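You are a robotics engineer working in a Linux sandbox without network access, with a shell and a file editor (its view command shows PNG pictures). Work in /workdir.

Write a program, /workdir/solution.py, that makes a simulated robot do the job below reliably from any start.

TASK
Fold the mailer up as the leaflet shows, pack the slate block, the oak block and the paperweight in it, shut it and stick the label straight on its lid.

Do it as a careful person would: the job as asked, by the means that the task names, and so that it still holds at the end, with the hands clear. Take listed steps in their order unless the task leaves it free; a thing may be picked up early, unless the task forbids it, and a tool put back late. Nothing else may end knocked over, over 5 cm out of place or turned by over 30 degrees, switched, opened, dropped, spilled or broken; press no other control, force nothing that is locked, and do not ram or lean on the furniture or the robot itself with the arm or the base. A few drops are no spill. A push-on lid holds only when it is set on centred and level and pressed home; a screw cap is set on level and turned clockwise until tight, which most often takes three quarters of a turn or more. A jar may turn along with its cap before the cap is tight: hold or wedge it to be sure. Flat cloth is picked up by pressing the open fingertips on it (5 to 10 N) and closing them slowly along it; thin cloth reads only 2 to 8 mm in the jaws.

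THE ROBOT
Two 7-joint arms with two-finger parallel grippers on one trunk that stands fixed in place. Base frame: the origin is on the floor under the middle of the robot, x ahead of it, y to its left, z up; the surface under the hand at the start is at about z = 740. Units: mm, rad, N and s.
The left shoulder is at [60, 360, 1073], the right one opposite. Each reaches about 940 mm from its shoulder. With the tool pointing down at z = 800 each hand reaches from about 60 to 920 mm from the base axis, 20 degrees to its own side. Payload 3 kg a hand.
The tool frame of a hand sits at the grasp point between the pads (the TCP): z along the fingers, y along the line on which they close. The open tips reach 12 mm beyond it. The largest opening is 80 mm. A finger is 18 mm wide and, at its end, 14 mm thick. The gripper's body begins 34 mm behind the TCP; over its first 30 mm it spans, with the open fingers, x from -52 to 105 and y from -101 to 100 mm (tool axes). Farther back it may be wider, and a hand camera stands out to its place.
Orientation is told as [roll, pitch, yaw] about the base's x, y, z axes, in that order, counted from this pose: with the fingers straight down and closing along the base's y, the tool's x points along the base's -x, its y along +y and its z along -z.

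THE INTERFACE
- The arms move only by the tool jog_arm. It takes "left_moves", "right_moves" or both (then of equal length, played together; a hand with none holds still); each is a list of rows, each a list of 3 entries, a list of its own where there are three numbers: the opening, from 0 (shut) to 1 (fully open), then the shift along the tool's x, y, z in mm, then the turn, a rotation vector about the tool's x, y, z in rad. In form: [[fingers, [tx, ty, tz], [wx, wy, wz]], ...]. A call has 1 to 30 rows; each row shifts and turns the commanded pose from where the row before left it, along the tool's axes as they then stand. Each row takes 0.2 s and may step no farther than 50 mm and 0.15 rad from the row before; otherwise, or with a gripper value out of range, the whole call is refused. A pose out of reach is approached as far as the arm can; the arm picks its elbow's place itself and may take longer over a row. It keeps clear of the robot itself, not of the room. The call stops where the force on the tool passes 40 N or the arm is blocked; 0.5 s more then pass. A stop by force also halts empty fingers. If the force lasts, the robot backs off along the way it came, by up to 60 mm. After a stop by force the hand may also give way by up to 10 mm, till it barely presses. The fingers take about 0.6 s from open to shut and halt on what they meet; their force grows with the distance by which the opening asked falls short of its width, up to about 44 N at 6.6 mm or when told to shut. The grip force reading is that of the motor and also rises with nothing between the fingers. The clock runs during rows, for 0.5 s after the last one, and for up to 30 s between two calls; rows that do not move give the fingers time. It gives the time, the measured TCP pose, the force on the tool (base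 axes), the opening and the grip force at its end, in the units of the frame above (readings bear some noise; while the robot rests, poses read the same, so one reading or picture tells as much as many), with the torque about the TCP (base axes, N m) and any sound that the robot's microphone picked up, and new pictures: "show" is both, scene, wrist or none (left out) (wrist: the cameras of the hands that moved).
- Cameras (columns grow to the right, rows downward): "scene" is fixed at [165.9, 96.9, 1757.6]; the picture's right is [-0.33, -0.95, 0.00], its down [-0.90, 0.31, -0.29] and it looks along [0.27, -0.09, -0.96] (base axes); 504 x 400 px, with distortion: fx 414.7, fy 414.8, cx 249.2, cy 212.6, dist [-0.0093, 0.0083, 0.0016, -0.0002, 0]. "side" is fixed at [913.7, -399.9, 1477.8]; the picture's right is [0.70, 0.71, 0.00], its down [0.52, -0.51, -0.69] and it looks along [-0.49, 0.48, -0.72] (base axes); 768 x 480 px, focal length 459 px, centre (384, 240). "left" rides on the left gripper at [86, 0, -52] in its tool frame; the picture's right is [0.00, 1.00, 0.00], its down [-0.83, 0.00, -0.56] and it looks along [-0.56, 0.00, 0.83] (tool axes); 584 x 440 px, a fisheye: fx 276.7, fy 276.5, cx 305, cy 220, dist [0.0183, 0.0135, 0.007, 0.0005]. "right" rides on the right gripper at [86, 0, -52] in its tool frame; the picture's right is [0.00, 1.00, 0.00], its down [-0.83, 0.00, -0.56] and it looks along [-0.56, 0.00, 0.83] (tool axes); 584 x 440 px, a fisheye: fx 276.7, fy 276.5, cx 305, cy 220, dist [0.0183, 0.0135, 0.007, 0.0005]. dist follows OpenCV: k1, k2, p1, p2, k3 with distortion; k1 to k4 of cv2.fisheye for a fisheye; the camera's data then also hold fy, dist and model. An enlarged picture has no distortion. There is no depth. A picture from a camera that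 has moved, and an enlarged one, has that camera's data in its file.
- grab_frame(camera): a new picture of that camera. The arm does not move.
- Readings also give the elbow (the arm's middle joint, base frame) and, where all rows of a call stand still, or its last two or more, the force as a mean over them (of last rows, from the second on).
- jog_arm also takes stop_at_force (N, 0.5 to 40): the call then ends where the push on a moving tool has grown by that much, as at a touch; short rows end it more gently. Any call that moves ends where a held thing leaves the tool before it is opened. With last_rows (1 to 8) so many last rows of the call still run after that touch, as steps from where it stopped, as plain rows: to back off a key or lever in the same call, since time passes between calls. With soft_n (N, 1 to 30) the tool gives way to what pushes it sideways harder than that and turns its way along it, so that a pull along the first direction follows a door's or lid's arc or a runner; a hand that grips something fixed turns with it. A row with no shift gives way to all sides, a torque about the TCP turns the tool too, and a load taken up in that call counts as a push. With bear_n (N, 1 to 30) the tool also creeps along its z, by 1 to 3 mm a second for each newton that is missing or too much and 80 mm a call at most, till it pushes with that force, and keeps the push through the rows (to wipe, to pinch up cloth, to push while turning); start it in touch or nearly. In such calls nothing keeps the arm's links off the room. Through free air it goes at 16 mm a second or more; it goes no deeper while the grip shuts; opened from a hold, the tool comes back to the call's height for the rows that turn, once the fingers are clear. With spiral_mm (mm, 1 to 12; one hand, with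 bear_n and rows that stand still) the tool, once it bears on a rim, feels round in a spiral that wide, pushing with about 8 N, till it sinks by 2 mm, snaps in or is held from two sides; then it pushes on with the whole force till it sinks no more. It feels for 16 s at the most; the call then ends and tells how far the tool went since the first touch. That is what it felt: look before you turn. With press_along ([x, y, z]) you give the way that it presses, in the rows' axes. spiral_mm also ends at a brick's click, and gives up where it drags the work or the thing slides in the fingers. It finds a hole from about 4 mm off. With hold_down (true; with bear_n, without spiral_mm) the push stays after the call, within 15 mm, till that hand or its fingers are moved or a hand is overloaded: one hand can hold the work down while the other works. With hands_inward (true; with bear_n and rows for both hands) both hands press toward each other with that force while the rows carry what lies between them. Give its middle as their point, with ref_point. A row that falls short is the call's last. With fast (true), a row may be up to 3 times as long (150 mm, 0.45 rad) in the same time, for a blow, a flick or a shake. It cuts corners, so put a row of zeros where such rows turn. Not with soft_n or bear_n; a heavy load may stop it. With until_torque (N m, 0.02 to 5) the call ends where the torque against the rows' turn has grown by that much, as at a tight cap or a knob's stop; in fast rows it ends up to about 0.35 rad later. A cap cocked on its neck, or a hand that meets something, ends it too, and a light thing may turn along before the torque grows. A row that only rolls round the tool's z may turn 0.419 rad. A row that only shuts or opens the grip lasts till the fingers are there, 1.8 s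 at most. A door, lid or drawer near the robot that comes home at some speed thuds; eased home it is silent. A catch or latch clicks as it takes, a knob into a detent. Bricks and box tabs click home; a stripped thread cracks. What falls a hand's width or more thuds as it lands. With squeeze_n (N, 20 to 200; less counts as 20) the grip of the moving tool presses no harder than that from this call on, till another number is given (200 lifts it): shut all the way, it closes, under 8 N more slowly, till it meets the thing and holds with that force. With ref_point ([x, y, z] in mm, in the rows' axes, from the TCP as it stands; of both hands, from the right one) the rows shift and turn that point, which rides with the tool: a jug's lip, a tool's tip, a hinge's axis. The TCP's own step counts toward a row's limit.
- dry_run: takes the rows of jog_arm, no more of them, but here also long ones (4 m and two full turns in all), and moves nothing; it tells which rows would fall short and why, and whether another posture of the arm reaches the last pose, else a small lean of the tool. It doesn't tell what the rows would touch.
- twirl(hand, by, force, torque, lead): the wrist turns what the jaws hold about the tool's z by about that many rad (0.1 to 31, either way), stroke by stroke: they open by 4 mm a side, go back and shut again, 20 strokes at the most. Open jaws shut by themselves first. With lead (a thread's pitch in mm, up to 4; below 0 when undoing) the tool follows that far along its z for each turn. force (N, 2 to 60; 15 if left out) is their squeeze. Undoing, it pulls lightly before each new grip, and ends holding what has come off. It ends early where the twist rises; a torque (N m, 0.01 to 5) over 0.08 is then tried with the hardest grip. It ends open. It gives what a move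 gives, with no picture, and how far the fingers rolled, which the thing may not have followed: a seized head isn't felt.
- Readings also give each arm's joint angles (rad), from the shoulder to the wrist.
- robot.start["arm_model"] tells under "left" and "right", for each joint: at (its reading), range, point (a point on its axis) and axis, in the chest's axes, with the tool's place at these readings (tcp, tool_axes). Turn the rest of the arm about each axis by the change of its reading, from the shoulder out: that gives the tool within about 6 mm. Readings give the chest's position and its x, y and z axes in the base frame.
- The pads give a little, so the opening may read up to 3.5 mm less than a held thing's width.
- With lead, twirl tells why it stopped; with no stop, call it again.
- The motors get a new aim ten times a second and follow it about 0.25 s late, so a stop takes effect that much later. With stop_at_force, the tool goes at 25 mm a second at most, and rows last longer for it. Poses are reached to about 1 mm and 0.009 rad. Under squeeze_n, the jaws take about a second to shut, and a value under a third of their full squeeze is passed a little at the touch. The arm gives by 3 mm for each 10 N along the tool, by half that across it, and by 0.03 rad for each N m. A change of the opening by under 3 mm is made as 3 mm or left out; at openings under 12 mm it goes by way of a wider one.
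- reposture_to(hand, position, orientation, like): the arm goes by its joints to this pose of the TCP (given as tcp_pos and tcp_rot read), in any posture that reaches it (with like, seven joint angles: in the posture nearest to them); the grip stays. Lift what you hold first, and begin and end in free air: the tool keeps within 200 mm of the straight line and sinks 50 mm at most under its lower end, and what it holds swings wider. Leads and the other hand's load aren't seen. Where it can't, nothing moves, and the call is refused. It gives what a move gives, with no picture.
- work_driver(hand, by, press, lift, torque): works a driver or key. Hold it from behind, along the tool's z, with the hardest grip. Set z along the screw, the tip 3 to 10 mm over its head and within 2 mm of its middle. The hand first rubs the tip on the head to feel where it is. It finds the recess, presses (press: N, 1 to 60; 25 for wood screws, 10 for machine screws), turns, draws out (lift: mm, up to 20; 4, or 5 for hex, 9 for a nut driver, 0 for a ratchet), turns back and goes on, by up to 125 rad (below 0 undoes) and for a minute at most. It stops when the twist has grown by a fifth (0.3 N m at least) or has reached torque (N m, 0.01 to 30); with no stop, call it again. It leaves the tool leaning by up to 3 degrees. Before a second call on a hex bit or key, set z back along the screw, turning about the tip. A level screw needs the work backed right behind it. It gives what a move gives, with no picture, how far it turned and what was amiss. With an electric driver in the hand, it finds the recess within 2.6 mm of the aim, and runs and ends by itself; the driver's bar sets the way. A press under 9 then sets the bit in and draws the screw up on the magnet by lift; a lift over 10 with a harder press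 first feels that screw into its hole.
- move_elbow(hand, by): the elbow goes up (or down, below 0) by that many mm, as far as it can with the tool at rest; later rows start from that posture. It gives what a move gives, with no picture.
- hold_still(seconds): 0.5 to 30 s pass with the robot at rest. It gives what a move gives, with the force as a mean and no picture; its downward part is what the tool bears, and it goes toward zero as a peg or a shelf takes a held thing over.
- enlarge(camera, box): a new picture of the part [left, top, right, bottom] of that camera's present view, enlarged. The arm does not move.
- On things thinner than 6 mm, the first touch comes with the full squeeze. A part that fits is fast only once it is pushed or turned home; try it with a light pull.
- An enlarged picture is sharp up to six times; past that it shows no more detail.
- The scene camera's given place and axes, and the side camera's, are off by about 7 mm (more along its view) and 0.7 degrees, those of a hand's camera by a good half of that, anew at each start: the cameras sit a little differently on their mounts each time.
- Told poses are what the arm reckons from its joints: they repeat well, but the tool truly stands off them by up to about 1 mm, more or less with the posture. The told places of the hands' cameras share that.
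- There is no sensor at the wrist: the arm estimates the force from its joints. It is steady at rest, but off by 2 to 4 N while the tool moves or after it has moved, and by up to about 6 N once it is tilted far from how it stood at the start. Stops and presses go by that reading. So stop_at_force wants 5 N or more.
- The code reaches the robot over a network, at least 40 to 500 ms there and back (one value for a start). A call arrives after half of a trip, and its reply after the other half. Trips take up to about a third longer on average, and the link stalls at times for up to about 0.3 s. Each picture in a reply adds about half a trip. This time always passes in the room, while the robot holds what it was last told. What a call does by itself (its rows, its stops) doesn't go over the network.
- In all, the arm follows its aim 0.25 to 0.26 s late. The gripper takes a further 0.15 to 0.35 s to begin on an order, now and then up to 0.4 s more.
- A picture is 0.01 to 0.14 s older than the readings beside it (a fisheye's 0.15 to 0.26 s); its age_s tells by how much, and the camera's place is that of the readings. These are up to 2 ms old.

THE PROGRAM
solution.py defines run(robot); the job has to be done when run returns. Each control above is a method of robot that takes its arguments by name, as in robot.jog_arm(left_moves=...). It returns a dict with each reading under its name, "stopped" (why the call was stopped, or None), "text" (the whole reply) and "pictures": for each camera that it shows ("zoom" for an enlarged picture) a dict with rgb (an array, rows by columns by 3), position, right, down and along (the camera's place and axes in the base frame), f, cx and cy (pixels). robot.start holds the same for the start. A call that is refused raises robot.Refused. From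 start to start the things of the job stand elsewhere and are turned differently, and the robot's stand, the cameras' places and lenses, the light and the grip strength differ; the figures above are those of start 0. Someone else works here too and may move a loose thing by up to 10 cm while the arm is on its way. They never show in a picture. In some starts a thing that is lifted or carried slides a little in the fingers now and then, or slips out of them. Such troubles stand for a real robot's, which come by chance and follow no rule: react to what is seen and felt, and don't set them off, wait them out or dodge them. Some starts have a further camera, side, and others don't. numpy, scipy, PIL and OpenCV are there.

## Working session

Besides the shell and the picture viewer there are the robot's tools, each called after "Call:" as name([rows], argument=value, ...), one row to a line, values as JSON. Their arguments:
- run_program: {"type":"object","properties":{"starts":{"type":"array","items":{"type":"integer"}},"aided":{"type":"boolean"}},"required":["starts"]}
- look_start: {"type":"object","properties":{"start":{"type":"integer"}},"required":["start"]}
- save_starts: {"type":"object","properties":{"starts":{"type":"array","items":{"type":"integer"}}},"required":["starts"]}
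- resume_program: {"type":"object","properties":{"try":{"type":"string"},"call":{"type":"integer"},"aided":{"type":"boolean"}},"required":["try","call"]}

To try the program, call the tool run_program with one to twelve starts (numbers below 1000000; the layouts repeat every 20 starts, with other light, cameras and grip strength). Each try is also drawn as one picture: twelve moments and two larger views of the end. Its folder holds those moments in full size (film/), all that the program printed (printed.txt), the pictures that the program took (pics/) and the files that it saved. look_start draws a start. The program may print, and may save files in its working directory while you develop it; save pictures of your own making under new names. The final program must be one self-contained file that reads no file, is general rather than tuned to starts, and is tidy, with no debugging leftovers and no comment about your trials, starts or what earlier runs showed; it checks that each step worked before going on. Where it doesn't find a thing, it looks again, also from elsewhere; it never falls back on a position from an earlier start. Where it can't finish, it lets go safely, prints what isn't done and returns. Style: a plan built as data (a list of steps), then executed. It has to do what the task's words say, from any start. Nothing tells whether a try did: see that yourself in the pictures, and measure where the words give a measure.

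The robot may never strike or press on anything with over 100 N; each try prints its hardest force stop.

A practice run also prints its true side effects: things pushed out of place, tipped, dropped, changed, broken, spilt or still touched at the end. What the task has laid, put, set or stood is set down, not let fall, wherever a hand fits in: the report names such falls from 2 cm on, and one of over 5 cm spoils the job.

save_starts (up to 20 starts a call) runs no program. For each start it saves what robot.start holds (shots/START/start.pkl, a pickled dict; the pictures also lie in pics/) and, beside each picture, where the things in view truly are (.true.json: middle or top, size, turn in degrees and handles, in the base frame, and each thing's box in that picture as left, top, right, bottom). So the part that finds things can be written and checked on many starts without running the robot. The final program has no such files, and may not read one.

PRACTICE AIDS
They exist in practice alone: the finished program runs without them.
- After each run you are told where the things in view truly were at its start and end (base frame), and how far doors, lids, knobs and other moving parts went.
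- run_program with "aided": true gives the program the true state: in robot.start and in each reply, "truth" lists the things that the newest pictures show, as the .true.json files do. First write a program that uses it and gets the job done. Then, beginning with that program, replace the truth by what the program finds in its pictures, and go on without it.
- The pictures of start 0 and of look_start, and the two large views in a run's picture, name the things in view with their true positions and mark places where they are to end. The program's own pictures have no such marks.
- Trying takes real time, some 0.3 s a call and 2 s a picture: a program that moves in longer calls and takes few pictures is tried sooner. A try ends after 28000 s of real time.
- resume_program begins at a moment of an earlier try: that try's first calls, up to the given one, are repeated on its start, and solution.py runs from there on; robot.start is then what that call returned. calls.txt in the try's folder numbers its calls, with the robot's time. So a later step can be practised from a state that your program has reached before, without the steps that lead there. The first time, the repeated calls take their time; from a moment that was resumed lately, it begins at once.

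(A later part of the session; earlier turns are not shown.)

Call:
resume_program(try="042_start8", call=98, aided=true)

```text
start 8: the program ran to its end; ended at 242 s after 10 calls; force stops 1, the hardest at 42 N; side effects: gift mailer flap is still touched; gift mailer right dust is still touched; gift mailer right inner is still touched; picture: runs/044_start8/film.png
truly, at the start (base frame, mm): mailer middle [555.0, 78.0, 741.0], turned -90.0 degrees; slate block middle [777.0, -94.0, 748.0], turned -9.0 degrees; mailer inside top [559.0, 78.0, 743.0], turned -90.0 degrees; oak block middle [777.0, -162.0, 748.0], turned 4.0 degrees; paperweight middle [607.0, -241.0, 749.0], turned -11.0 degrees; label middle [692.0, 383.0, 815.0], turned -107.0 degrees; mailer left front ear middle [473.0, 191.0, 741.0], turned to -0.0 degrees (shut 90.0, open 0.0); mailer left outer wall middle [556.0, 205.0, 741.0], turned to -0.0 degrees (shut 90.0, open 0.0); mailer left wall top middle [556.0, 242.0, 741.0], turned to -0.0 degrees (shut 90.0, open 0.0); mailer left inner wall middle [557.0, 278.0, 741.0], turned to -0.0 degrees (shut 90.0, open 0.0); mailer front wall middle [471.0, 78.0, 741.0], turned to 0.0 degrees (shut 90.0, open 0.0); mailer left back ear middle [640.0, 190.0, 741.0], turned to 0.0 degrees (shut 90.0, open 0.0); mailer back wall middle [640.0, 77.0, 741.0], turned to -0.0 degrees (shut 90.0, open 0.0); mailer right inner wall middle [554.0, -122.0, 741.0], turned to -0.0 degrees (shut 90.0, open 0.0); mailer right wall top middle [554.0, -86.0, 741.0], turned to -0.0 degrees (shut 90.0, open 0.0); mailer right outer wall middle [554.0, -49.0, 741.0], turned to -0.0 degrees (shut 90.0, open 0.0)
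truly, at the end (base frame, mm): mailer middle [457.0, 75.0, 742.0], turned -89.0 degrees; slate block middle [777.0, -94.0, 748.0], turned -9.0 degrees; mailer inside top [461.0, 75.0, 743.0], turned -89.0 degrees; oak block middle [777.0, -162.0, 748.0], turned 4.0 degrees; paperweight middle [607.0, -241.0, 749.0], turned -11.0 degrees; label middle [692.0, 383.0, 815.0], turned -107.0 degrees; mailer right inner wall middle [458.0, 13.0, 834.0], turned to 9.8 degrees (shut 90.0, open 0.0); mailer right wall top middle [458.0, -15.0, 811.0], turned to 41.9 degrees (shut 90.0, open 0.0); mailer tuck flap middle [506.0, 75.0, 938.0], turned to -1.1 degrees (shut 90.0, open 0.0); mailer right lid wing middle [512.0, -31.0, 857.0], turned to 0.9 degrees (shut 90.0, open 0.0); mailer right outer wall middle [458.0, -18.0, 775.0], turned to 90.4 degrees (shut 90.0, open 0.0); mailer right back ear middle [490.0, -14.0, 775.0], turned to 90.4 degrees (shut 90.0, open 0.0); mailer right front ear middle [424.0, -15.0, 777.0], turned to 91.3 degrees (shut 90.0, open 0.0); mailer lid middle [511.0, 76.0, 858.0], turned to 9.4 degrees (shut 90.0, open 0.0); mailer left lid wing middle [510.0, 182.0, 858.0], turned to 0.0 degrees (shut 90.0, open 0.0); mailer back wall middle [512.0, 76.0, 775.0], turned to 85.0 degrees (shut 90.0, open 0.0)
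truly, parts that move: mailer left front ear turns from 90 (shut) to 0 (open) degrees: -0 at the start, -0.9 to -0 on the way, -0.9 at the end; mailer left outer wall turns from 90 (shut) to 0 (open) degrees: -0 at the start, -0 to -0 on the way, 0 at the end; mailer left wall top turns from 90 (shut) to 0 (open) degrees: -0 at the start, -0 to -0 on the way, -0 at the end; mailer left inner wall turns from 90 (shut) to 0 (open) degrees: -0 at the start, -0 to -0 on the way, -0 at the end; mailer front wall turns from 90 (shut) to 0 (open) degrees: 0 at the start, 0 to 87.3 on the way, 81 at the end; mailer left back ear turns from 90 (shut) to 0 (open) degrees: 0 at the start, -1.2 to 0 on the way, -1.1 at the end; mailer back wall turns from 90 (shut) to 0 (open) degrees: -0 at the start, -0 to 90.3 on the way, 85 at the end; mailer right inner wall turns from 90 (shut) to 0 (open) degrees: -0 at the start, -0 to 12.9 on the way, 9.8 at the end
released t=224 [B=65 F=81 rO=36] m[462  70 741],-90.0,0 l[3 3 2] r[-3 -2  1]
tuck held t=230 [B=65 K=13 L=4 rBe=85 rFe=91 rO=36] m[467  70 744],-90.0,3 l[0 3 0] r[-2 -3  1]
upright t=233 [B=90 L=2 rBe=85 rFe=91 rO=35] m[457  70 741],-90.0,0 l[ 0  2 -1] r[-2 -3  2]
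roll 50 t=240 [B=90 L=2 rBe=90 rFe=91 rI=13 rO=90 rT=33] m[457  71 742],-90.0,0 l[ 4  3 -2] r[-4 -3  1]
roll 90 70 t=241 [B=90 L=5 rBe=90 rFe=91 rI=12 rO=90 rT=41] m[458  74 743],-89.0,2 l[11  2 -2] r[-21   0 -22]
STOP 242.0 stopped in row 2 (right hand): the force on the tool passed its limit at 42 N (the readings are from after the stop); the commanded pose is now the measured one
ABORT t=242 [B=85 L=10 rBe=90 rFe=91 rI=10 rO=90 rT=42] m[457  75 742],-89.0,1 l[3 1 0] r[-3 -2 -5]
   q l[0.8, 0.0, -0.3, 2.4, -0.0, 0.7, -1.0] r[0.2, 0.4, 0.5, 2.4, 0.1, 0.2, 0.6]
```

```bash
cd /workdir && ls && ls tmp src && cat exp.sh
```

```text
chk.py
exp.sh
fake.py
kin.py
lib.py
pics
runs
shots
solution.py
src
start0
tmp
vis0.py
src:
10_geo.py
15_model.py
20_arms.py

tmp:
a.png
b.png
base.py
d1.py
d2.py
d3.py
d4.py
d5.py
dev.py
e1.py
e10.py
e11.py
e12.py
e13.py
e14.py
e15.py
e16.py
e17.py
e18.py
e19.py
e2.py
e20.py
e21.py
e22.py
e23.py
e24.py
e25.py
e26.py
e27.py
e28.py
e3.py
e4.py
e5.py
e6.py
e7.py
e8.py
e9.py
ears.py
flap.py
geo.py
k1.py
k2.py
layouts.py
m.py
rect.npy
rect.py
sheet.py
sheet0.png
sheet1.png
#!/bin/bash
cat /workdir/src/10_geo.py /workdir/src/15_model.py /workdir/src/20_arms.py /workdir/tmp/dev.py "$@" > /workdir/solution.py
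```

```bash
cd /workdir && cat src/10_geo.py src/15_model.py src/20_arms.py
```

```text
import cv2
import numpy as np
from scipy.optimize import least_squares
from scipy.spatial.transform import Rotation

X, Y, Z = np.eye(3)
HANDS = ('left', 'right')


def unit(v):
    v = np.asarray(v, float)
    return v / np.linalg.norm(v)


def rot(axis, degrees):
    return Rotation.from_rotvec(unit(axis) * np.radians(degrees)).as_matrix()


def vec(*v):
    return np.array(v, float)


DOWN = np.diag([-1., 1., -1.])


def attitude(camera, lean=0., towards=0., roll=0.):
    """Tool axes of a hand that points down with its camera at the bearing `camera`, then has
    its wrist leant by `lean` towards the bearing `towards` (degrees, counted from x to y)."""
    return rot(rot(Z, towards) @ Y, lean) @ rot(Z, camera + 180 + roll) @ DOWN


# ---------------------------------------------------------------- the mailer
# Its frame: x along the long walls, y towards the lid, z up from the table.

BOARD = 3.


def mirrored(half):
    return half + [(-x, y) for x, y in half[::-1]]


def make_panels():
    """name: (parent, a point on the crease, the crease's axis, the outline on the flat blank)"""
    panels = {
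        'floor': (None, (0, 0), X, mirrored([(93.3, -51.5), (93.3, 51.5)])),
        'front': ('floor', (0, -51.5), -X,
                  mirrored([(90, -51.5), (90, -118.3), (11, -118.3), (9, -112.5), (4, -108.3)])),
        'back': ('floor', (0, 51.5), X, mirrored([(90, 51.5), (90, 118.3)])),
        'lid': ('back', (0, 118.3), X, mirrored([(82, 118.3), (82, 218)])),
        'tuck': ('lid', (0, 218), X, mirrored([(77.5, 218), (77.5, 260), (74, 270), (62, 279), (53, 280)])),
    }
    ear = [(90, 54.7), (132.5, 54.7), (137.5, 59.5), (137.5, 100), (112, 115), (90, 115.5)]
    wing = [(82, 121), (96, 126), (108, 132), (119, 141), (130, 153), (140, 165.5), (140, 192), (82, 213)]
    for s in (1, -1):
        def add(name, parent, crease, outline):
            panels[name, s] = (parent, (s * crease, 0), -s * Y, [(s * x, y) for x, y in outline])
        add('front ear', 'front', 90, [(x, -y) for x, y in ear])
        add('back ear', 'back', 90, ear)
        add('outer', 'floor', 93.3, [(93.3, -53), (160.3, -53), (160.3, 53), (93.3, 53)])
        add('rim', ('outer', s), 160.3, [(160.3, -50), (167.1, -50), (167.1, 50), (160.3, 50)])
        add('inner', ('rim', s), 167.1, [(167.1, -48.5), (232.5, -45.3), (232.5, 45.3), (167.1, 48.5)])
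        add('wing', 'lid', 82, wing)
    return panels


PANELS = make_panels()


def panel_frame(name, angles):
    """(R, t) that takes points of the flat blank on this panel to where they are once folded."""
    parent, point, axis, _ = PANELS[name]
    if parent is None:
        return np.eye(3), np.zeros(3)
    R, t = panel_frame(parent, angles)
    turn, pivot = rot(axis, angles.get(name, 0.)), vec(*point, BOARD / 2)
    return R @ turn, t + R @ (pivot - turn @ pivot)


def on_panel(name, angles, x, y, z=0.):
    R, t = panel_frame(name, angles)
    return t + R @ vec(x, y, z)


# ---------------------------------------------------------------- the fingers

FULL = 80.


def fingertip(opening, finger):
    """Middle and corners of a finger's end in the tool frame; finger is +1 or -1, or 0 for both."""
    ys = (finger * opening / 2, finger * (opening / 2 + 14)) if finger else (-opening / 2 - 14, opening / 2 + 14)
    corners = np.array([(x, y, 12.) for x in (-8.7, 8.7) for y in ys])
    return corners.mean(0), corners


def tip_at(point, push, R, opening=0., finger=0):
    """The hand's pose whose fingertip touches, at `point`, a face that it pushes along `push`."""
    middle, corners = fingertip(opening, finger)
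    reach = ((corners - middle) @ R.T @ push).max()
    return point - reach * push - R @ middle, R, opening


def finger_towards(R, direction):
    return 1 if R[:, 1] @ direction > 0 else -1


def push_edge(edge, outward, push, R, depth, opening=0., finger=0, press=0.):
    """The pose that pushes a panel from behind, the fingertip `depth` past its free edge."""
    z = R[:, 2]
    if z @ push >= 0:
        return tip_at(edge - depth * outward + press * push, push, R, opening, finger)
    across = unit(np.cross(z, np.cross(outward, push)))
    return tip_at(edge + depth * z + press * across, across, R, opening, finger)


# ---------------------------------------------------------------- a model of the arms

def turn_matrix(axis, angle):
    K = np.array([[0, -axis[2], axis[1]], [axis[2], 0, -axis[0]], [-axis[1], axis[0], 0]])
    return np.eye(3) + np.sin(angle) * K + (1 - np.cos(angle)) * K @ K


class Linkage:
    """Tells which posture an arm takes along a path, and where its links then are."""

    def __init__(self, start, hand):
        model, chest = start['arm_model'][hand], vec(*start['chest position'])
        self.at, self.range = np.array(model['at']), np.array(model['range'])
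        self.points = np.array(model['point']) + chest
        self.axes = np.array([unit(a) for a in model['axis']])
        self.tcp, self.tool = np.array(model['tcp']) + chest, np.array(model['tool_axes']).T

    def forward(self, q):
        R, t, points, axes = np.eye(3), np.zeros(3), [], []
        for point, axis, change in zip(self.points, self.axes, q - self.at):
            points.append(R @ point + t)
            axes.append(R @ axis)
            turn = turn_matrix(axes[-1], change)
            R, t = turn @ R, turn @ (t - points[-1]) + points[-1]
        return R @ self.tcp + t, R @ self.tool, np.array(points), np.array(axes)

    def follow(self, q, p, R):
        """The joints after the least change that takes the tool to a pose nearby."""
        for _ in range(3):
            tcp, tool, points, axes = self.forward(q)
            off = R @ tool.T
            error = np.r_[(p - tcp) / 300, vec(off[2, 1] - off[1, 2], off[0, 2] - off[2, 0], off[1, 0] - off[0, 1]) / 2]
            J = np.vstack([np.cross(axes, tcp - points).T / 300, axes.T])
            q = q + J.T @ np.linalg.solve(J @ J.T + 1e-3 * np.eye(6), error)
        return q

    def slack(self, q):
        """How far the joints are from their ends, and the elbow from being straight (rad)."""
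        return min((q - self.range[:, 0]).min(), (self.range[:, 1] - q).min(), q[3] - .62)

    def balls(self, q):
        """Rows of x, y, z and radius that cover the arm from its elbow on."""
        tcp, tool, points, axes = self.forward(q)
        (x, y, z), elbow, wrist, hub = tool.T, points[3], points[4], axes[5]
        back = axes[4] * np.sign(axes[4] @ (elbow - wrist))
        rods = [(elbow - 55 * axes[3], elbow + 55 * axes[3], 58, 3), (wrist + 210 * back, elbow, 60, 4),
                (wrist + 90 * hub + 30 * back, wrist + 50 * hub + 200 * back, 36, 5), (wrist, wrist + 80 * hub, 52, 3),
                (wrist, tcp - 207 * z, 48, 3), (tcp - 245 * z, tcp - 140 * z, 46, 4),
                (tcp - 62 * z - 75 * y, tcp - 62 * z + 75 * y, 28, 7), (tcp - 60 * z + 93 * x, tcp - 100 * z + 35 * x, 18, 4),
                (tcp - 62 * z - 32 * x, tcp - 62 * z, 22, 2)]
        return np.vstack([np.c_[np.linspace(a, b, count), np.full(count, r)] for a, b, r, count in rods])


def gap_between(a, b):
    return (np.linalg.norm(a[:, None, :3] - b[None, :, :3], axis=2) - a[:, None, 3] - b[None, :, 3]).min()


# ---------------------------------------------------------------- moving the arms

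class Arms:
    """Moves by waypoints (position, tool axes, opening in mm), given in the base frame."""

    def __init__(self, robot):
        self.robot, self.last = robot, robot.start
        self.aim = {h: (*self.pose(h), FULL if self.width(h) > 78 else self.width(h)) for h in HANDS}

    def pose(self, hand):
        R = Rotation.from_euler('xyz', self.last[hand + '_tcp_rot']).as_matrix() @ DOWN
        return vec(*self.last[hand + '_tcp_pos']), R

    def force(self, hand):
        return vec(*self.last[hand + '_wrist_force'])

    def width(self, hand):
        return self.last[hand + '_gripper_width']

    def miss(self, hand):
        return self.pose(hand)[0] - self.aim[hand][0]

    def take_pose_as_aim(self, hand):
        self.aim[hand] = (*self.pose(hand), self.aim[hand][2])

    def rows(self, paths, step, turn):
        """Rows for jog_arm, and the aim that each of them leaves, for both hands in step."""
        rows, aims, now = {h: [] for h in paths}, {h: [] for h in paths}, dict(self.aim)
        for i in range(max(map(len, paths.values()))):
            goals, count = {}, 1
            for h, path in paths.items():
                given = (*path[min(i, len(path) - 1)], None, None)
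                p, R, opening = (now[h][k] if given[k] is None else given[k] for k in range(3))
                twist = Rotation.from_matrix(now[h][1].T @ R).as_rotvec()
                goals[h] = p - now[h][0], twist, opening
                count = max(count, int(np.ceil(max(np.linalg.norm(goals[h][0]) / step,
                                                   np.linalg.norm(twist) / turn) - 1e-6)))
            for h, (shift, twist, opening) in goals.items():
                for _ in range(count):
                    p, R, _ = now[h]
                    rows[h].append([float(np.clip(opening / FULL, 0, 1)), (R.T @ shift / count).tolist(),
                                    (twist / count).tolist()])
                    now[h] = p + shift / count, R @ Rotation.from_rotvec(twist / count).as_matrix(), opening
                    aims[h].append(now[h])
        return rows, aims

    def go(self, paths, step=45., turn=.145, **options):
        """Plays the waypoints of one hand or both, `step` mm a row. Returns why it stopped, or None."""
        paths = {h: p if isinstance(p, list) else [p] for h, p in paths.items()}
        rows, aims = self.rows(paths, step, turn)
        total = len(rows[next(iter(rows))])
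        for first in range(0, total, 30):
            end = min(first + 30, total)
            self.last = self.robot.jog_arm(**{h + '_moves': rows[h][first:end] for h in rows}, **options)
            for h in rows:
                self.aim[h] = aims[h][end - 1]
            self.note()
            if self.last['stopped']:
                for h in rows:
                    self.take_pose_as_aim(h)
                return self.last['stopped']
        return None

    def note(self):
        pass

    def wait(self, seconds):
        self.last = self.robot.hold_still(seconds=seconds)
```

```bash
cd /workdir && cat tmp/base.py tmp/ears.py tmp/flap.py tmp/e28.py
```

```text
TABLE = 740.
class Abort(Exception): pass
def sh(w, *d): return (w[0] + vec(*d), *w[1:])
HAND = {1: 'right', -1: 'left'}
def bearing(R):
    """The camera's bearing once the hand is stood upright, within the wrist's range."""
    axis = np.cross(R[:, 2], -Z)
    if np.linalg.norm(axis) > 1e-6:
        R = rot(axis, np.degrees(np.arccos(np.clip(-R[2, 2], -1, 1)))) @ R
    return (np.degrees(np.arctan2(R[1, 0], R[0, 0])) + 45) % 360 - 45
class Job:
    def __init__(s, robot):
        s.arms = Arms(robot); s.robot = robot; s.locate(); s.safe = 150
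    def locate(s):
        m = things(s.arms.last)['mailer']; s.c = vec(*m['centre'][:2], TABLE); s.Rm = rot(Z, m['yaw']); s.yaw = m['yaw']
    def W(s, w):
        p, R, o = (*w, None, None)[:3]
        return (None if p is None else s.c + s.Rm @ p, None if R is None else s.Rm @ R, o)
    def M(s, w): return s.Rm.T @ (w[0] - s.c), s.Rm.T @ w[1], w[2]
    def go(s, paths, step=45., **kw):
        r = s.arms.go({h: [s.W(w) for w in (p if isinstance(p, list) else [p])] for h, p in paths.items()}, step, **kw)
        if 'out of reach' in s.arms.last['text'] or (r and 'as much as was asked' not in r): s.log('ABORT'); s.q(); raise Abort()
        return r
    def aim(s, h): return s.M(s.arms.aim[h])
    def at(s, h): return s.Rm.T @ (s.arms.pose(h)[0] - s.c)
    def push(s, h): return -s.Rm.T @ s.arms.force(h)
    def log(s, t):
        a = s.arms; m = things(a.last).get('mailer', {})
        print(f"{t} t={a.last['t']:.0f} [{ang(a.last)}] m{np.round(m.get('centre', [0])).astype(int)},{m.get('yaw')},{m.get('tilt')}", *(f"{h[0]}{np.round(s.push(h)).astype(int)}" for h in HANDS))
    def q(s): print('   q', *(f"{h[0]}{np.round(s.arms.last[h + '_joint angles'], 1).tolist()}" for h in HANDS))
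    def route(s, h, w, safe=None):
        p, R, o = s.aim(h); top = s.safe if safe is None else safe
        a, b = vec(*p[:2], max(p[2], top)), vec(*w[0][:2], max(w[0][2], top))
        b0, b1 = bearing(s.Rm @ R), bearing(s.Rm @ w[1])
        mid = [((a + b) / 2, s.Rm.T @ attitude((b0 + b1) / 2), w[2])] if abs(b1 - b0) > 120 else []
        return [(a, R, o), *mid, (b, w[1], w[2]), w]
    def travel(s, h, w, safe=None): s.go({h: s.route(h, w, safe)})
    def routes(s, goals):
        R = {h: s.route(h, w) for h, w in goals.items()}; n = max(map(len, R.values()))
        return {h: r[:1] * (n - len(r)) + r for h, r in R.items()}
    def home(s, *hands):
        s.go(s.routes({h: s.M((vec(480, 340 if h == 'left' else -280, 1040), attitude(180), FULL)) for h in hands or HANDS}))
    def reaches(s, paths):
        R = s.routes({h: p[0] for h, p in paths.items()})
        rows, _ = s.arms.rows({h: [s.W(w) for w in R[h] + p[1:]] for h, p in paths.items()}, 3000, 3.2)
        return 'every row is in reach' in s.robot.dry_run(**{h + '_moves': r for h, r in rows.items()})['text']
    def touch(s, h, w, reach=7):
        """Comes down on what is under the pose w; gives how much higher it is than thought."""
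        s.go({h: sh(w, 0, 0, -reach)}, 2.5, stop_at_force=5)
        return s.at(h)[2] - w[0][2]
    def press(s, h, n, along=-Z, rate=2.8):
        f0 = s.push(h) @ along
        for _ in range(3):
            lack = n - s.push(h) @ along
            if lack < 3: break
            s.go({h: sh(s.aim(h), *(along * min(lack / rate, 7)))}, 2)
def run(robot):
    try: main(Job(robot))
    except Abort: pass

def corner_at(point, R, inward):
    f = -finger_towards(R, inward)
    return point - R @ vec(np.sign(R[:, 0] @ inward) * 8.6, f * 40, 12), R, FULL
def floor_hold(x, turn): return tip_at(vec(x, 28, 3), -Z, attitude(-90 + turn, 33, 90 + turn), FULL)
def pairs(j):
    order = [('right', 'left', 1), ('right', 'left', -1), ('left', 'right', -1), ('left', 'right', 1)]
    return order if (j.yaw + 270) % 360 > 130 else order[2:] + order[:2]
def front1(j, N=12, P=24):
    j.home()
    def E(al, pr, m): return corner_at(on_panel('front', {'front': al}, 78 * m, -118.3 + pr, 0), attitude(-90 + 25 * m), Y)
    L, H, m, d = next((L, H, m, d) for L, H, m in pairs(j) for d in (0, 25, -25) if j.reaches({L: [E(0, -10, m), E(40, 10, m)], H: [floor_hold(30 * m, d)]}))
    print(L, m, d); hold = floor_hold(30 * m, d)
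    j.go(j.routes({L: sh(E(0, -10, m), 0, 0, 6), H: sh(hold, 0, 0, 6)}))
    dz = j.touch(L, E(0, -10, m)); j.go({L: sh(E(0, -10, m), 0, 0, dz + 3)})
    dh = j.touch(H, hold); j.press(H, P)
    Q = lambda al, pr: sh(E(al, pr, m), 0, 0, dz + .4)
    j.go({L: [Q(0, -8), Q(0, -3)]}, 3); f0 = j.push(L); j.log(f'dz {dz:.1f} {dh:.1f}')
    pr = 6; j.go({L: Q(0, pr)}, 1.5); n = (j.push(L) - f0)[1]; j.log(f'N={n:.1f}')
    pr = float(np.clip(pr + (N - n) / 1.3, 5, 16)); j.go({L: Q(0, pr)}, 1.5); j.log(f'pr={pr:.1f}')
    for al in (12, 24, 32, 40):
        j.go({L: [Q(x, pr) for x in (al - 4, al)]}, 3); j.log(al)
    j.go({L: [Q(30, pr - 2), Q(20, pr - 4), Q(14, 2), Q(14, -12), sh(Q(14, -12), 0, 0, 30)]}, 4); j.log('rest')
    j.go({H: sh(j.aim(H), 0, 0, 18)}, 4); j.locate()
def front2(j):
    j.home()
    def F(al, m, g, pr=None):
        R = attitude(-90 + m * g * np.interp(al, [90, 141], [25, 12]), 8, -90); A = {'front': al}; Rp, _ = panel_frame('front', A)
        x = 80 if g > 0 else np.interp(al, [40, 100], [35, 72])
        pr = np.interp(al, [30, 70, 90], [6, 4, 1.5]) if pr is None else pr
        return push_edge(on_panel('front', A, m * x, -118.3), -Rp[:, 1], Rp[:, 2], R, np.interp(al, [8, 14, 40, 80], [5, 8, 8, 12]), FULL, finger_towards(R, -X * m), pr)
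    L, H, m, g, d = next((L, H, m, g, d) for L, H, m in pairs(j) for g in (1, -1) for d in (0, 25) if j.reaches({L: [F(a, m, g) for a in (8, 50, 90, 141)], H: [floor_hold(-40 * m, d * m)]}))
    print(L, m, g, d); hold = floor_hold(-40 * m, d * m); G = lambda al, pr=None: F(al, m, g, pr)
    j.go(j.routes({L: sh(G(8, -10), 0, 0, 6), H: sh(hold, 0, 0, 6)}))
    j.touch(H, hold); j.press(H, 20)
    j.go({L: [G(8, -10), G(8)]}, 3); j.log('pre')
    j.go({L: [G(x) for x in (14, 22, 30)]}, 4); j.log(30)
    j.go({L: [G(x) for x in (40, 50, 60)]}, 6); j.log(60)
    j.go({L: [G(x) for x in range(70, 131, 10)]}, 10); j.log(130)
    j.go({L: G(141)}, 4); j.arms.wait(8); j.log(141)
    j.go({L: [G(x) for x in range(125, 64, -15)] + [sh(G(65), 0, -10, 0), sh(G(65), 0, -10, 60)]}, 14)
    j.go({H: sh(j.aim(H), 0, 0, 18)}, 4); j.log('front done'); j.locate()

def pinch(s, wall=80, lean=0, x=45, depth=20, opening=30):
    """Takes the front wall from above, the camera and the lean towards the side s."""
    A = {'front': wall}
    R = rot(X, 90 - wall) @ attitude(90 - 90 * s, lean, 90 - 90 * s)
    return on_panel('front', A, s * x, -118.3 + depth, 1.5), R, opening
def back_off(w, d): return (w[0] - d * w[1][:, 2], *w[1:])
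def take(j, h, w):
    j.travel(h, back_off(w, 50)); j.go({h: w}, 15); j.go({h: (None, None, 0)}, squeeze_n=200)
def drag(j, h, x, y, yaw):
    w = j.aim(h); c0, y0 = j.c, j.yaw; dy = (yaw - y0 + 180) % 360 - 180; P = []
    for k in np.linspace(0, 1, 6):
        j.c = c0 + k * (vec(x, y, TABLE) - c0); j.Rm = rot(Z, y0 + k * dy); P.append(j.W(sh(w, 0, 0, 2)))
    j.yaw = yaw
    j.go({h: [j.M(p) for p in P] + [w]}, 15, turn=.07); j.log('dragged')
def release(j, h):
    j.go({h: (None, None, 30)}); j.go({h: back_off(j.aim(h), 50)}, 20)

def flap_hold(s, x=180, lean=20): return tip_at(vec(s * x, 0, 3), -Z, attitude(90 - 90 * s, lean, 90 - 90 * s), 66)
def tilt(w, deg, up):
    p = vec(0, -51.5, 1.5); Q = rot(X, deg)
    return p + Q @ (w[0] - p) + up * Z, Q @ w[1], 0
def rod(al, k=1, out=0, s=-1):
    R = attitude(-90, np.interp(al, [15, 60, 120], [56, 50, 40]), 90 - 90 * s); A = {'back': al, 'lid': k * 10, 'tuck': k * 2}
    f = finger_towards(R, s * X); push = panel_frame('tuck', A)[0][:, 2]
    corners = np.array([(x, y, z) for x in (-8.7, 8.7) for y in (0, f * 14) for z in (0, 22)]) @ R.T
    e = on_panel('tuck', A, s * (77.5 + out - np.interp(al, [60, 110], [0, 6])), np.interp(al, [30, 70, 120], [245, 258, 250]))
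    return e - (corners @ push).max() * push - R @ vec(0, f * 40, -10), R, FULL
def back4(j, L='left', H='right', s=1, top=139):
    w = pinch(1, x=30, depth=20); take(j, H, w); j.log('pinched'); drag(j, H, 460, 0, -90)
    j.go({H: [tilt(w, 5, 30), tilt(w, 42, 40)]}, 15, turn=.1)
    j.go({L: j.route(L, sh(rod(13, 0, 55), 0, 0, 0), 170)})
    j.go({L: rod(13, 0)}, 15); j.log('under')
    j.go({H: [tilt(w, 25, 25), tilt(w, 0, 0)]}, 15, turn=.1); release(j, H); j.log('released')
    hold = tip_at(vec(45, 0, 3), -Z, attitude(-90, 14, 90), 50)
    j.travel(H, sh(hold, 0, 0, 25), 110); j.go({H: sh(hold, 0, 0, 6)}, 6); j.touch(H, hold); j.press(H, 16); j.log('held')
    j.go({L: [rod(x) for x in (10, 16, 25, 35, 45, 55, 66)]}, 18); j.log(66)
    j.go({L: [rod(50, .6), rod(38, .3), rod(28, .1)]}, 25); j.log('rest')
    hold = flap_hold(s, 175)
    j.go({H: sh(j.aim(H), 0, 0, 18)}, 4); j.travel(H, sh(hold, 0, 0, 6), 110); j.touch(H, hold); j.press(H, 18); j.log('flap held')
    for al in (50, 70, 90, 110, 130):
        j.go({L: [rod(al - 10, min(1, (al - 30) / 40)), rod(al, min(1, (al - 20) / 40))]}, 18); j.log(al)
    j.go({L: rod(top)}, 8); j.arms.wait(8); j.log(top); j.q()
    j.go({L: [rod(x, (x - 75) / 60) for x in range(130, 70, -10)] + [rod(70, 0), rod(70, 0, 70)]}, 25); j.log('back done')
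    j.go({H: sh(j.aim(H), 0, 0, 18)}, 4); j.locate(); j.safe = 270
def ear_pose(s, x, y, opening, z=18, lean=54, yaw=0):
    b = 90 - 90 * s + s * yaw; R = attitude(b + 180, lean, b)
    return vec(s * x, y, z) - 12 * R[:, 2], R, opening
def hook(s, side, b, r, opening, yaw=0):
    """Open jaws: the outer finger's pad pushes the ear. Shut jaws: their tip does."""
    R = ear_pose(s, 0, 0, 0, yaw=yaw)[1]; c, n = np.cos(np.radians(b)), np.sin(np.radians(b))
    point = vec(s * (90 + r * c + 1.5 * n), side * (52 - r * n + 1.5 * c), 18)
    return tip_at(point, vec(-s * n, -side * c, 0), R, opening, finger_towards(R, side * Y) if opening else 0)
def ears(j, B, s):
    first = ear_pose(s, 118, 52, 44)
    j.travel(B, sh(first, s * 45, 0, 10), 270); j.go({B: first}, 15); j.log('at ear')
    Hb = lambda b, r: hook(s, 1, b, r, 30, np.interp(b, [30, 90], [0, 22]))
    j.go({B: [Hb(b, r) for b, r in ((0, 26), (30, 28), (50, 32), (70, 35), (92, 34))]}, 8); j.log('hooked')
    j.go({B: [Hb(65, 37), Hb(40, 38), sh(Hb(35, 38), s * 40, 0, 0)]}, 15); j.log('left')
    Hf = lambda b, r: hook(s, -1, b, r, 0)
    j.go({B: [sh(Hf(0, 26), s * 45, -20, 0), sh(Hf(0, 26), 0, -20, 0)]}, 25)
    j.go({B: [Hf(b, r) for b, r in ((0, 26), (30, 28), (50, 30), (70, 32), (90, 30))]}, 8); j.log('hooked')
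    j.go({B: [Hf(65, 32), Hf(38, 34), sh(Hf(35, 34), s * 35, 0, 0)]}, 15); j.log('left')
    j.go({B: ear_pose(s, 150, 2, 70)}, 20)
    for x, o in ((118, 70), (112, 50), (100, 30), (85, 20), (72, 20), (72, 40), (69, 56)):
        j.go({B: ear_pose(s, x, 0, o)}, 8); j.log(f'push {x} {o}')
    j.arms.wait(8); j.log('held')
    j.go({B: ear_pose(s, 72, 0, 20)}); j.go({B: ear_pose(s, 135, 0, 20)}, 15); j.log('ears done')
def side_angles(s, a, rho):
    r1 = min(rho * .55, 90)
    return {('outer', s): a, ('rim', s): r1, ('inner', s): rho - r1}
def support(R, points, push): return (np.array(points, float) @ R.T @ push).max() * push
def scoop(s, a, k=1, out=0, y=-20):
    """The outer finger's pad under the side flap's end."""
    R = attitude(-90, np.interp(a, [30, 80], [40, 22]), 90 - 90 * s); f = finger_towards(R, s * X)
    A = side_angles(s, a, 14 * k); push = panel_frame(('inner', s), A)[0][:, 2]
    e = on_panel(('inner', s), A, s * 232.5, y) + s * out * X
    return e - support(R, [(0, 0, 0), (0, 0, 18)], push) - R @ vec(0, f * 40, -6), R, FULL
def roll(s, a, rho, opening=52, y=-4, gap=0):
    """The inner finger's tip on the inner wall."""
    R = attitude(-90, np.interp(rho, [0, 90, 135], [20, 12, 0]), 90 - 90 * s); f = finger_towards(R, -s * X)
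    A = side_angles(s, a, rho); push = panel_frame(('inner', s), A)[0][:, 2]
    if rho < 20:
        e = on_panel(('inner', s), A, s * 232.5, y); depth = 22
        return e - support(R, [(0, 0, 0), (0, -f * 5.5, depth)], push) - R @ vec(0, f * (opening / 2 + 19.5), 12 - depth) - gap * push, R, opening
    return tip_at(on_panel(('inner', s), A, s * (167.1 + np.interp(rho, [20, 90, 135], [43, 47, 56])), y) - gap * push, push, R, opening, f)
def straddle(s, opening, z=29, y=-4):
    return vec(s * (95.5 - opening / 2), y, z + 12), attitude(-90), opening
def flap(j, B, H, s):
    w = j.aim(H)
    j.go({B: ear_pose(s, 175, 0, 20, 90)}, 30)
    j.go({H: tilt(w, 20, 40), B: sh(scoop(s, 10, 0, 40), 0, 0, 90)}, 25); j.log('lifted')
    j.go({B: [scoop(s, 10, 0, 40), scoop(s, 10, 0)]}, 15); j.log('under')
    w2 = tilt(w, -6, 0)
    j.go({H: w2}, 10, turn=.07); j.log('down')
    j.go({B: [scoop(s, 12, .5)] + [scoop(s, a) for a in (18, 30, 45, 60, 80)]}, 12); j.log('raised')
    j.go({B: [scoop(s, 60, .6), scoop(s, 40, 0), scoop(s, 30, 0), scoop(s, 30, 0, 35), sh(scoop(s, 30, 0, 35), 0, 0, 50)]}, 20); j.log('left')
    j.go({B: [sh(roll(s, 38, 0), s * 20, 0, 50), sh(roll(s, 38, 0), s * 20, 0, 0)]}, 25)
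    for a, r in ((38, 0), (50, 6), (70, 12), (90, 15), (90, 30), (90, 50), (90, 70), (90, 90), (90, 110), (90, 128)):
        j.go({B: roll(s, a, r)}, 8); j.log(f'roll {a} {r}')
    for o in (52, 42, 32, 22, 14):
        j.go({B: straddle(s, o)}, 5); j.log(f'straddle {o}')
    j.go({B: (straddle(s, 10)[0], None, 0)}, 5); j.arms.wait(1); j.log(f'shut {j.arms.width(B)}')
    j.go({B: (None, None, 40)}); j.go({B: sh(j.aim(B), 0, 0, 70)}, 15); j.log('free')
def tuck_grip(al, x=-45, depth=20, opening=40):
    A = {'back': al}; R = rot(X, al - 90) @ attitude(180, 0, 180)
    return on_panel('tuck', A, x, 280 - depth, 1.5), R, opening
def main(j):
    j.arms.aim['left'] = (*j.arms.aim['left'][:2], 0); j.safe = 300; H, B, s = 'left', 'right', 1
    release(j, H); j.log('released')
    w = tuck_grip(66, opening=60); w = (w[0], rot(X, 14) @ w[1], w[2])
    j.travel(H, back_off(w, 40)); j.go({H: w}, 15); j.go({H: (None, None, 0)}); j.log('tuck held')
    j.go({H: [tuck_grip(a, opening=0) for a in (75, 85)] + [sh(tuck_grip(93, opening=0), 0, 0, -1)]}, 10); j.log('upright')
    j.go({B: [sh(roll(s, 38, 0), s * 20, 0, 50), sh(roll(s, 38, 0), s * 20, 0, 0)]}, 25)
    j.go({B: [roll(s, a, r) for a, r in ((38, 0), (50, 6), (70, 12), (90, 15), (90, 30), (90, 50))]}, 10); j.log('roll 50')
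    for a, r in ((90, 70), (90, 90), (90, 110), (90, 128)):
        j.go({B: roll(s, a, r)}, 8); j.log(f'roll {a} {r}')
    for o in (52, 42, 32, 22, 14):
        j.go({B: straddle(s, o)}, 5); j.log(f'straddle {o}')
    j.go({B: (straddle(s, 10)[0], None, 0)}, 5); j.arms.wait(1); j.log(f'shut {j.arms.width(B)}')
    j.go({B: (None, None, 40)}); j.go({B: sh(j.aim(B), 0, 0, 70)}, 15); j.log('free')
```

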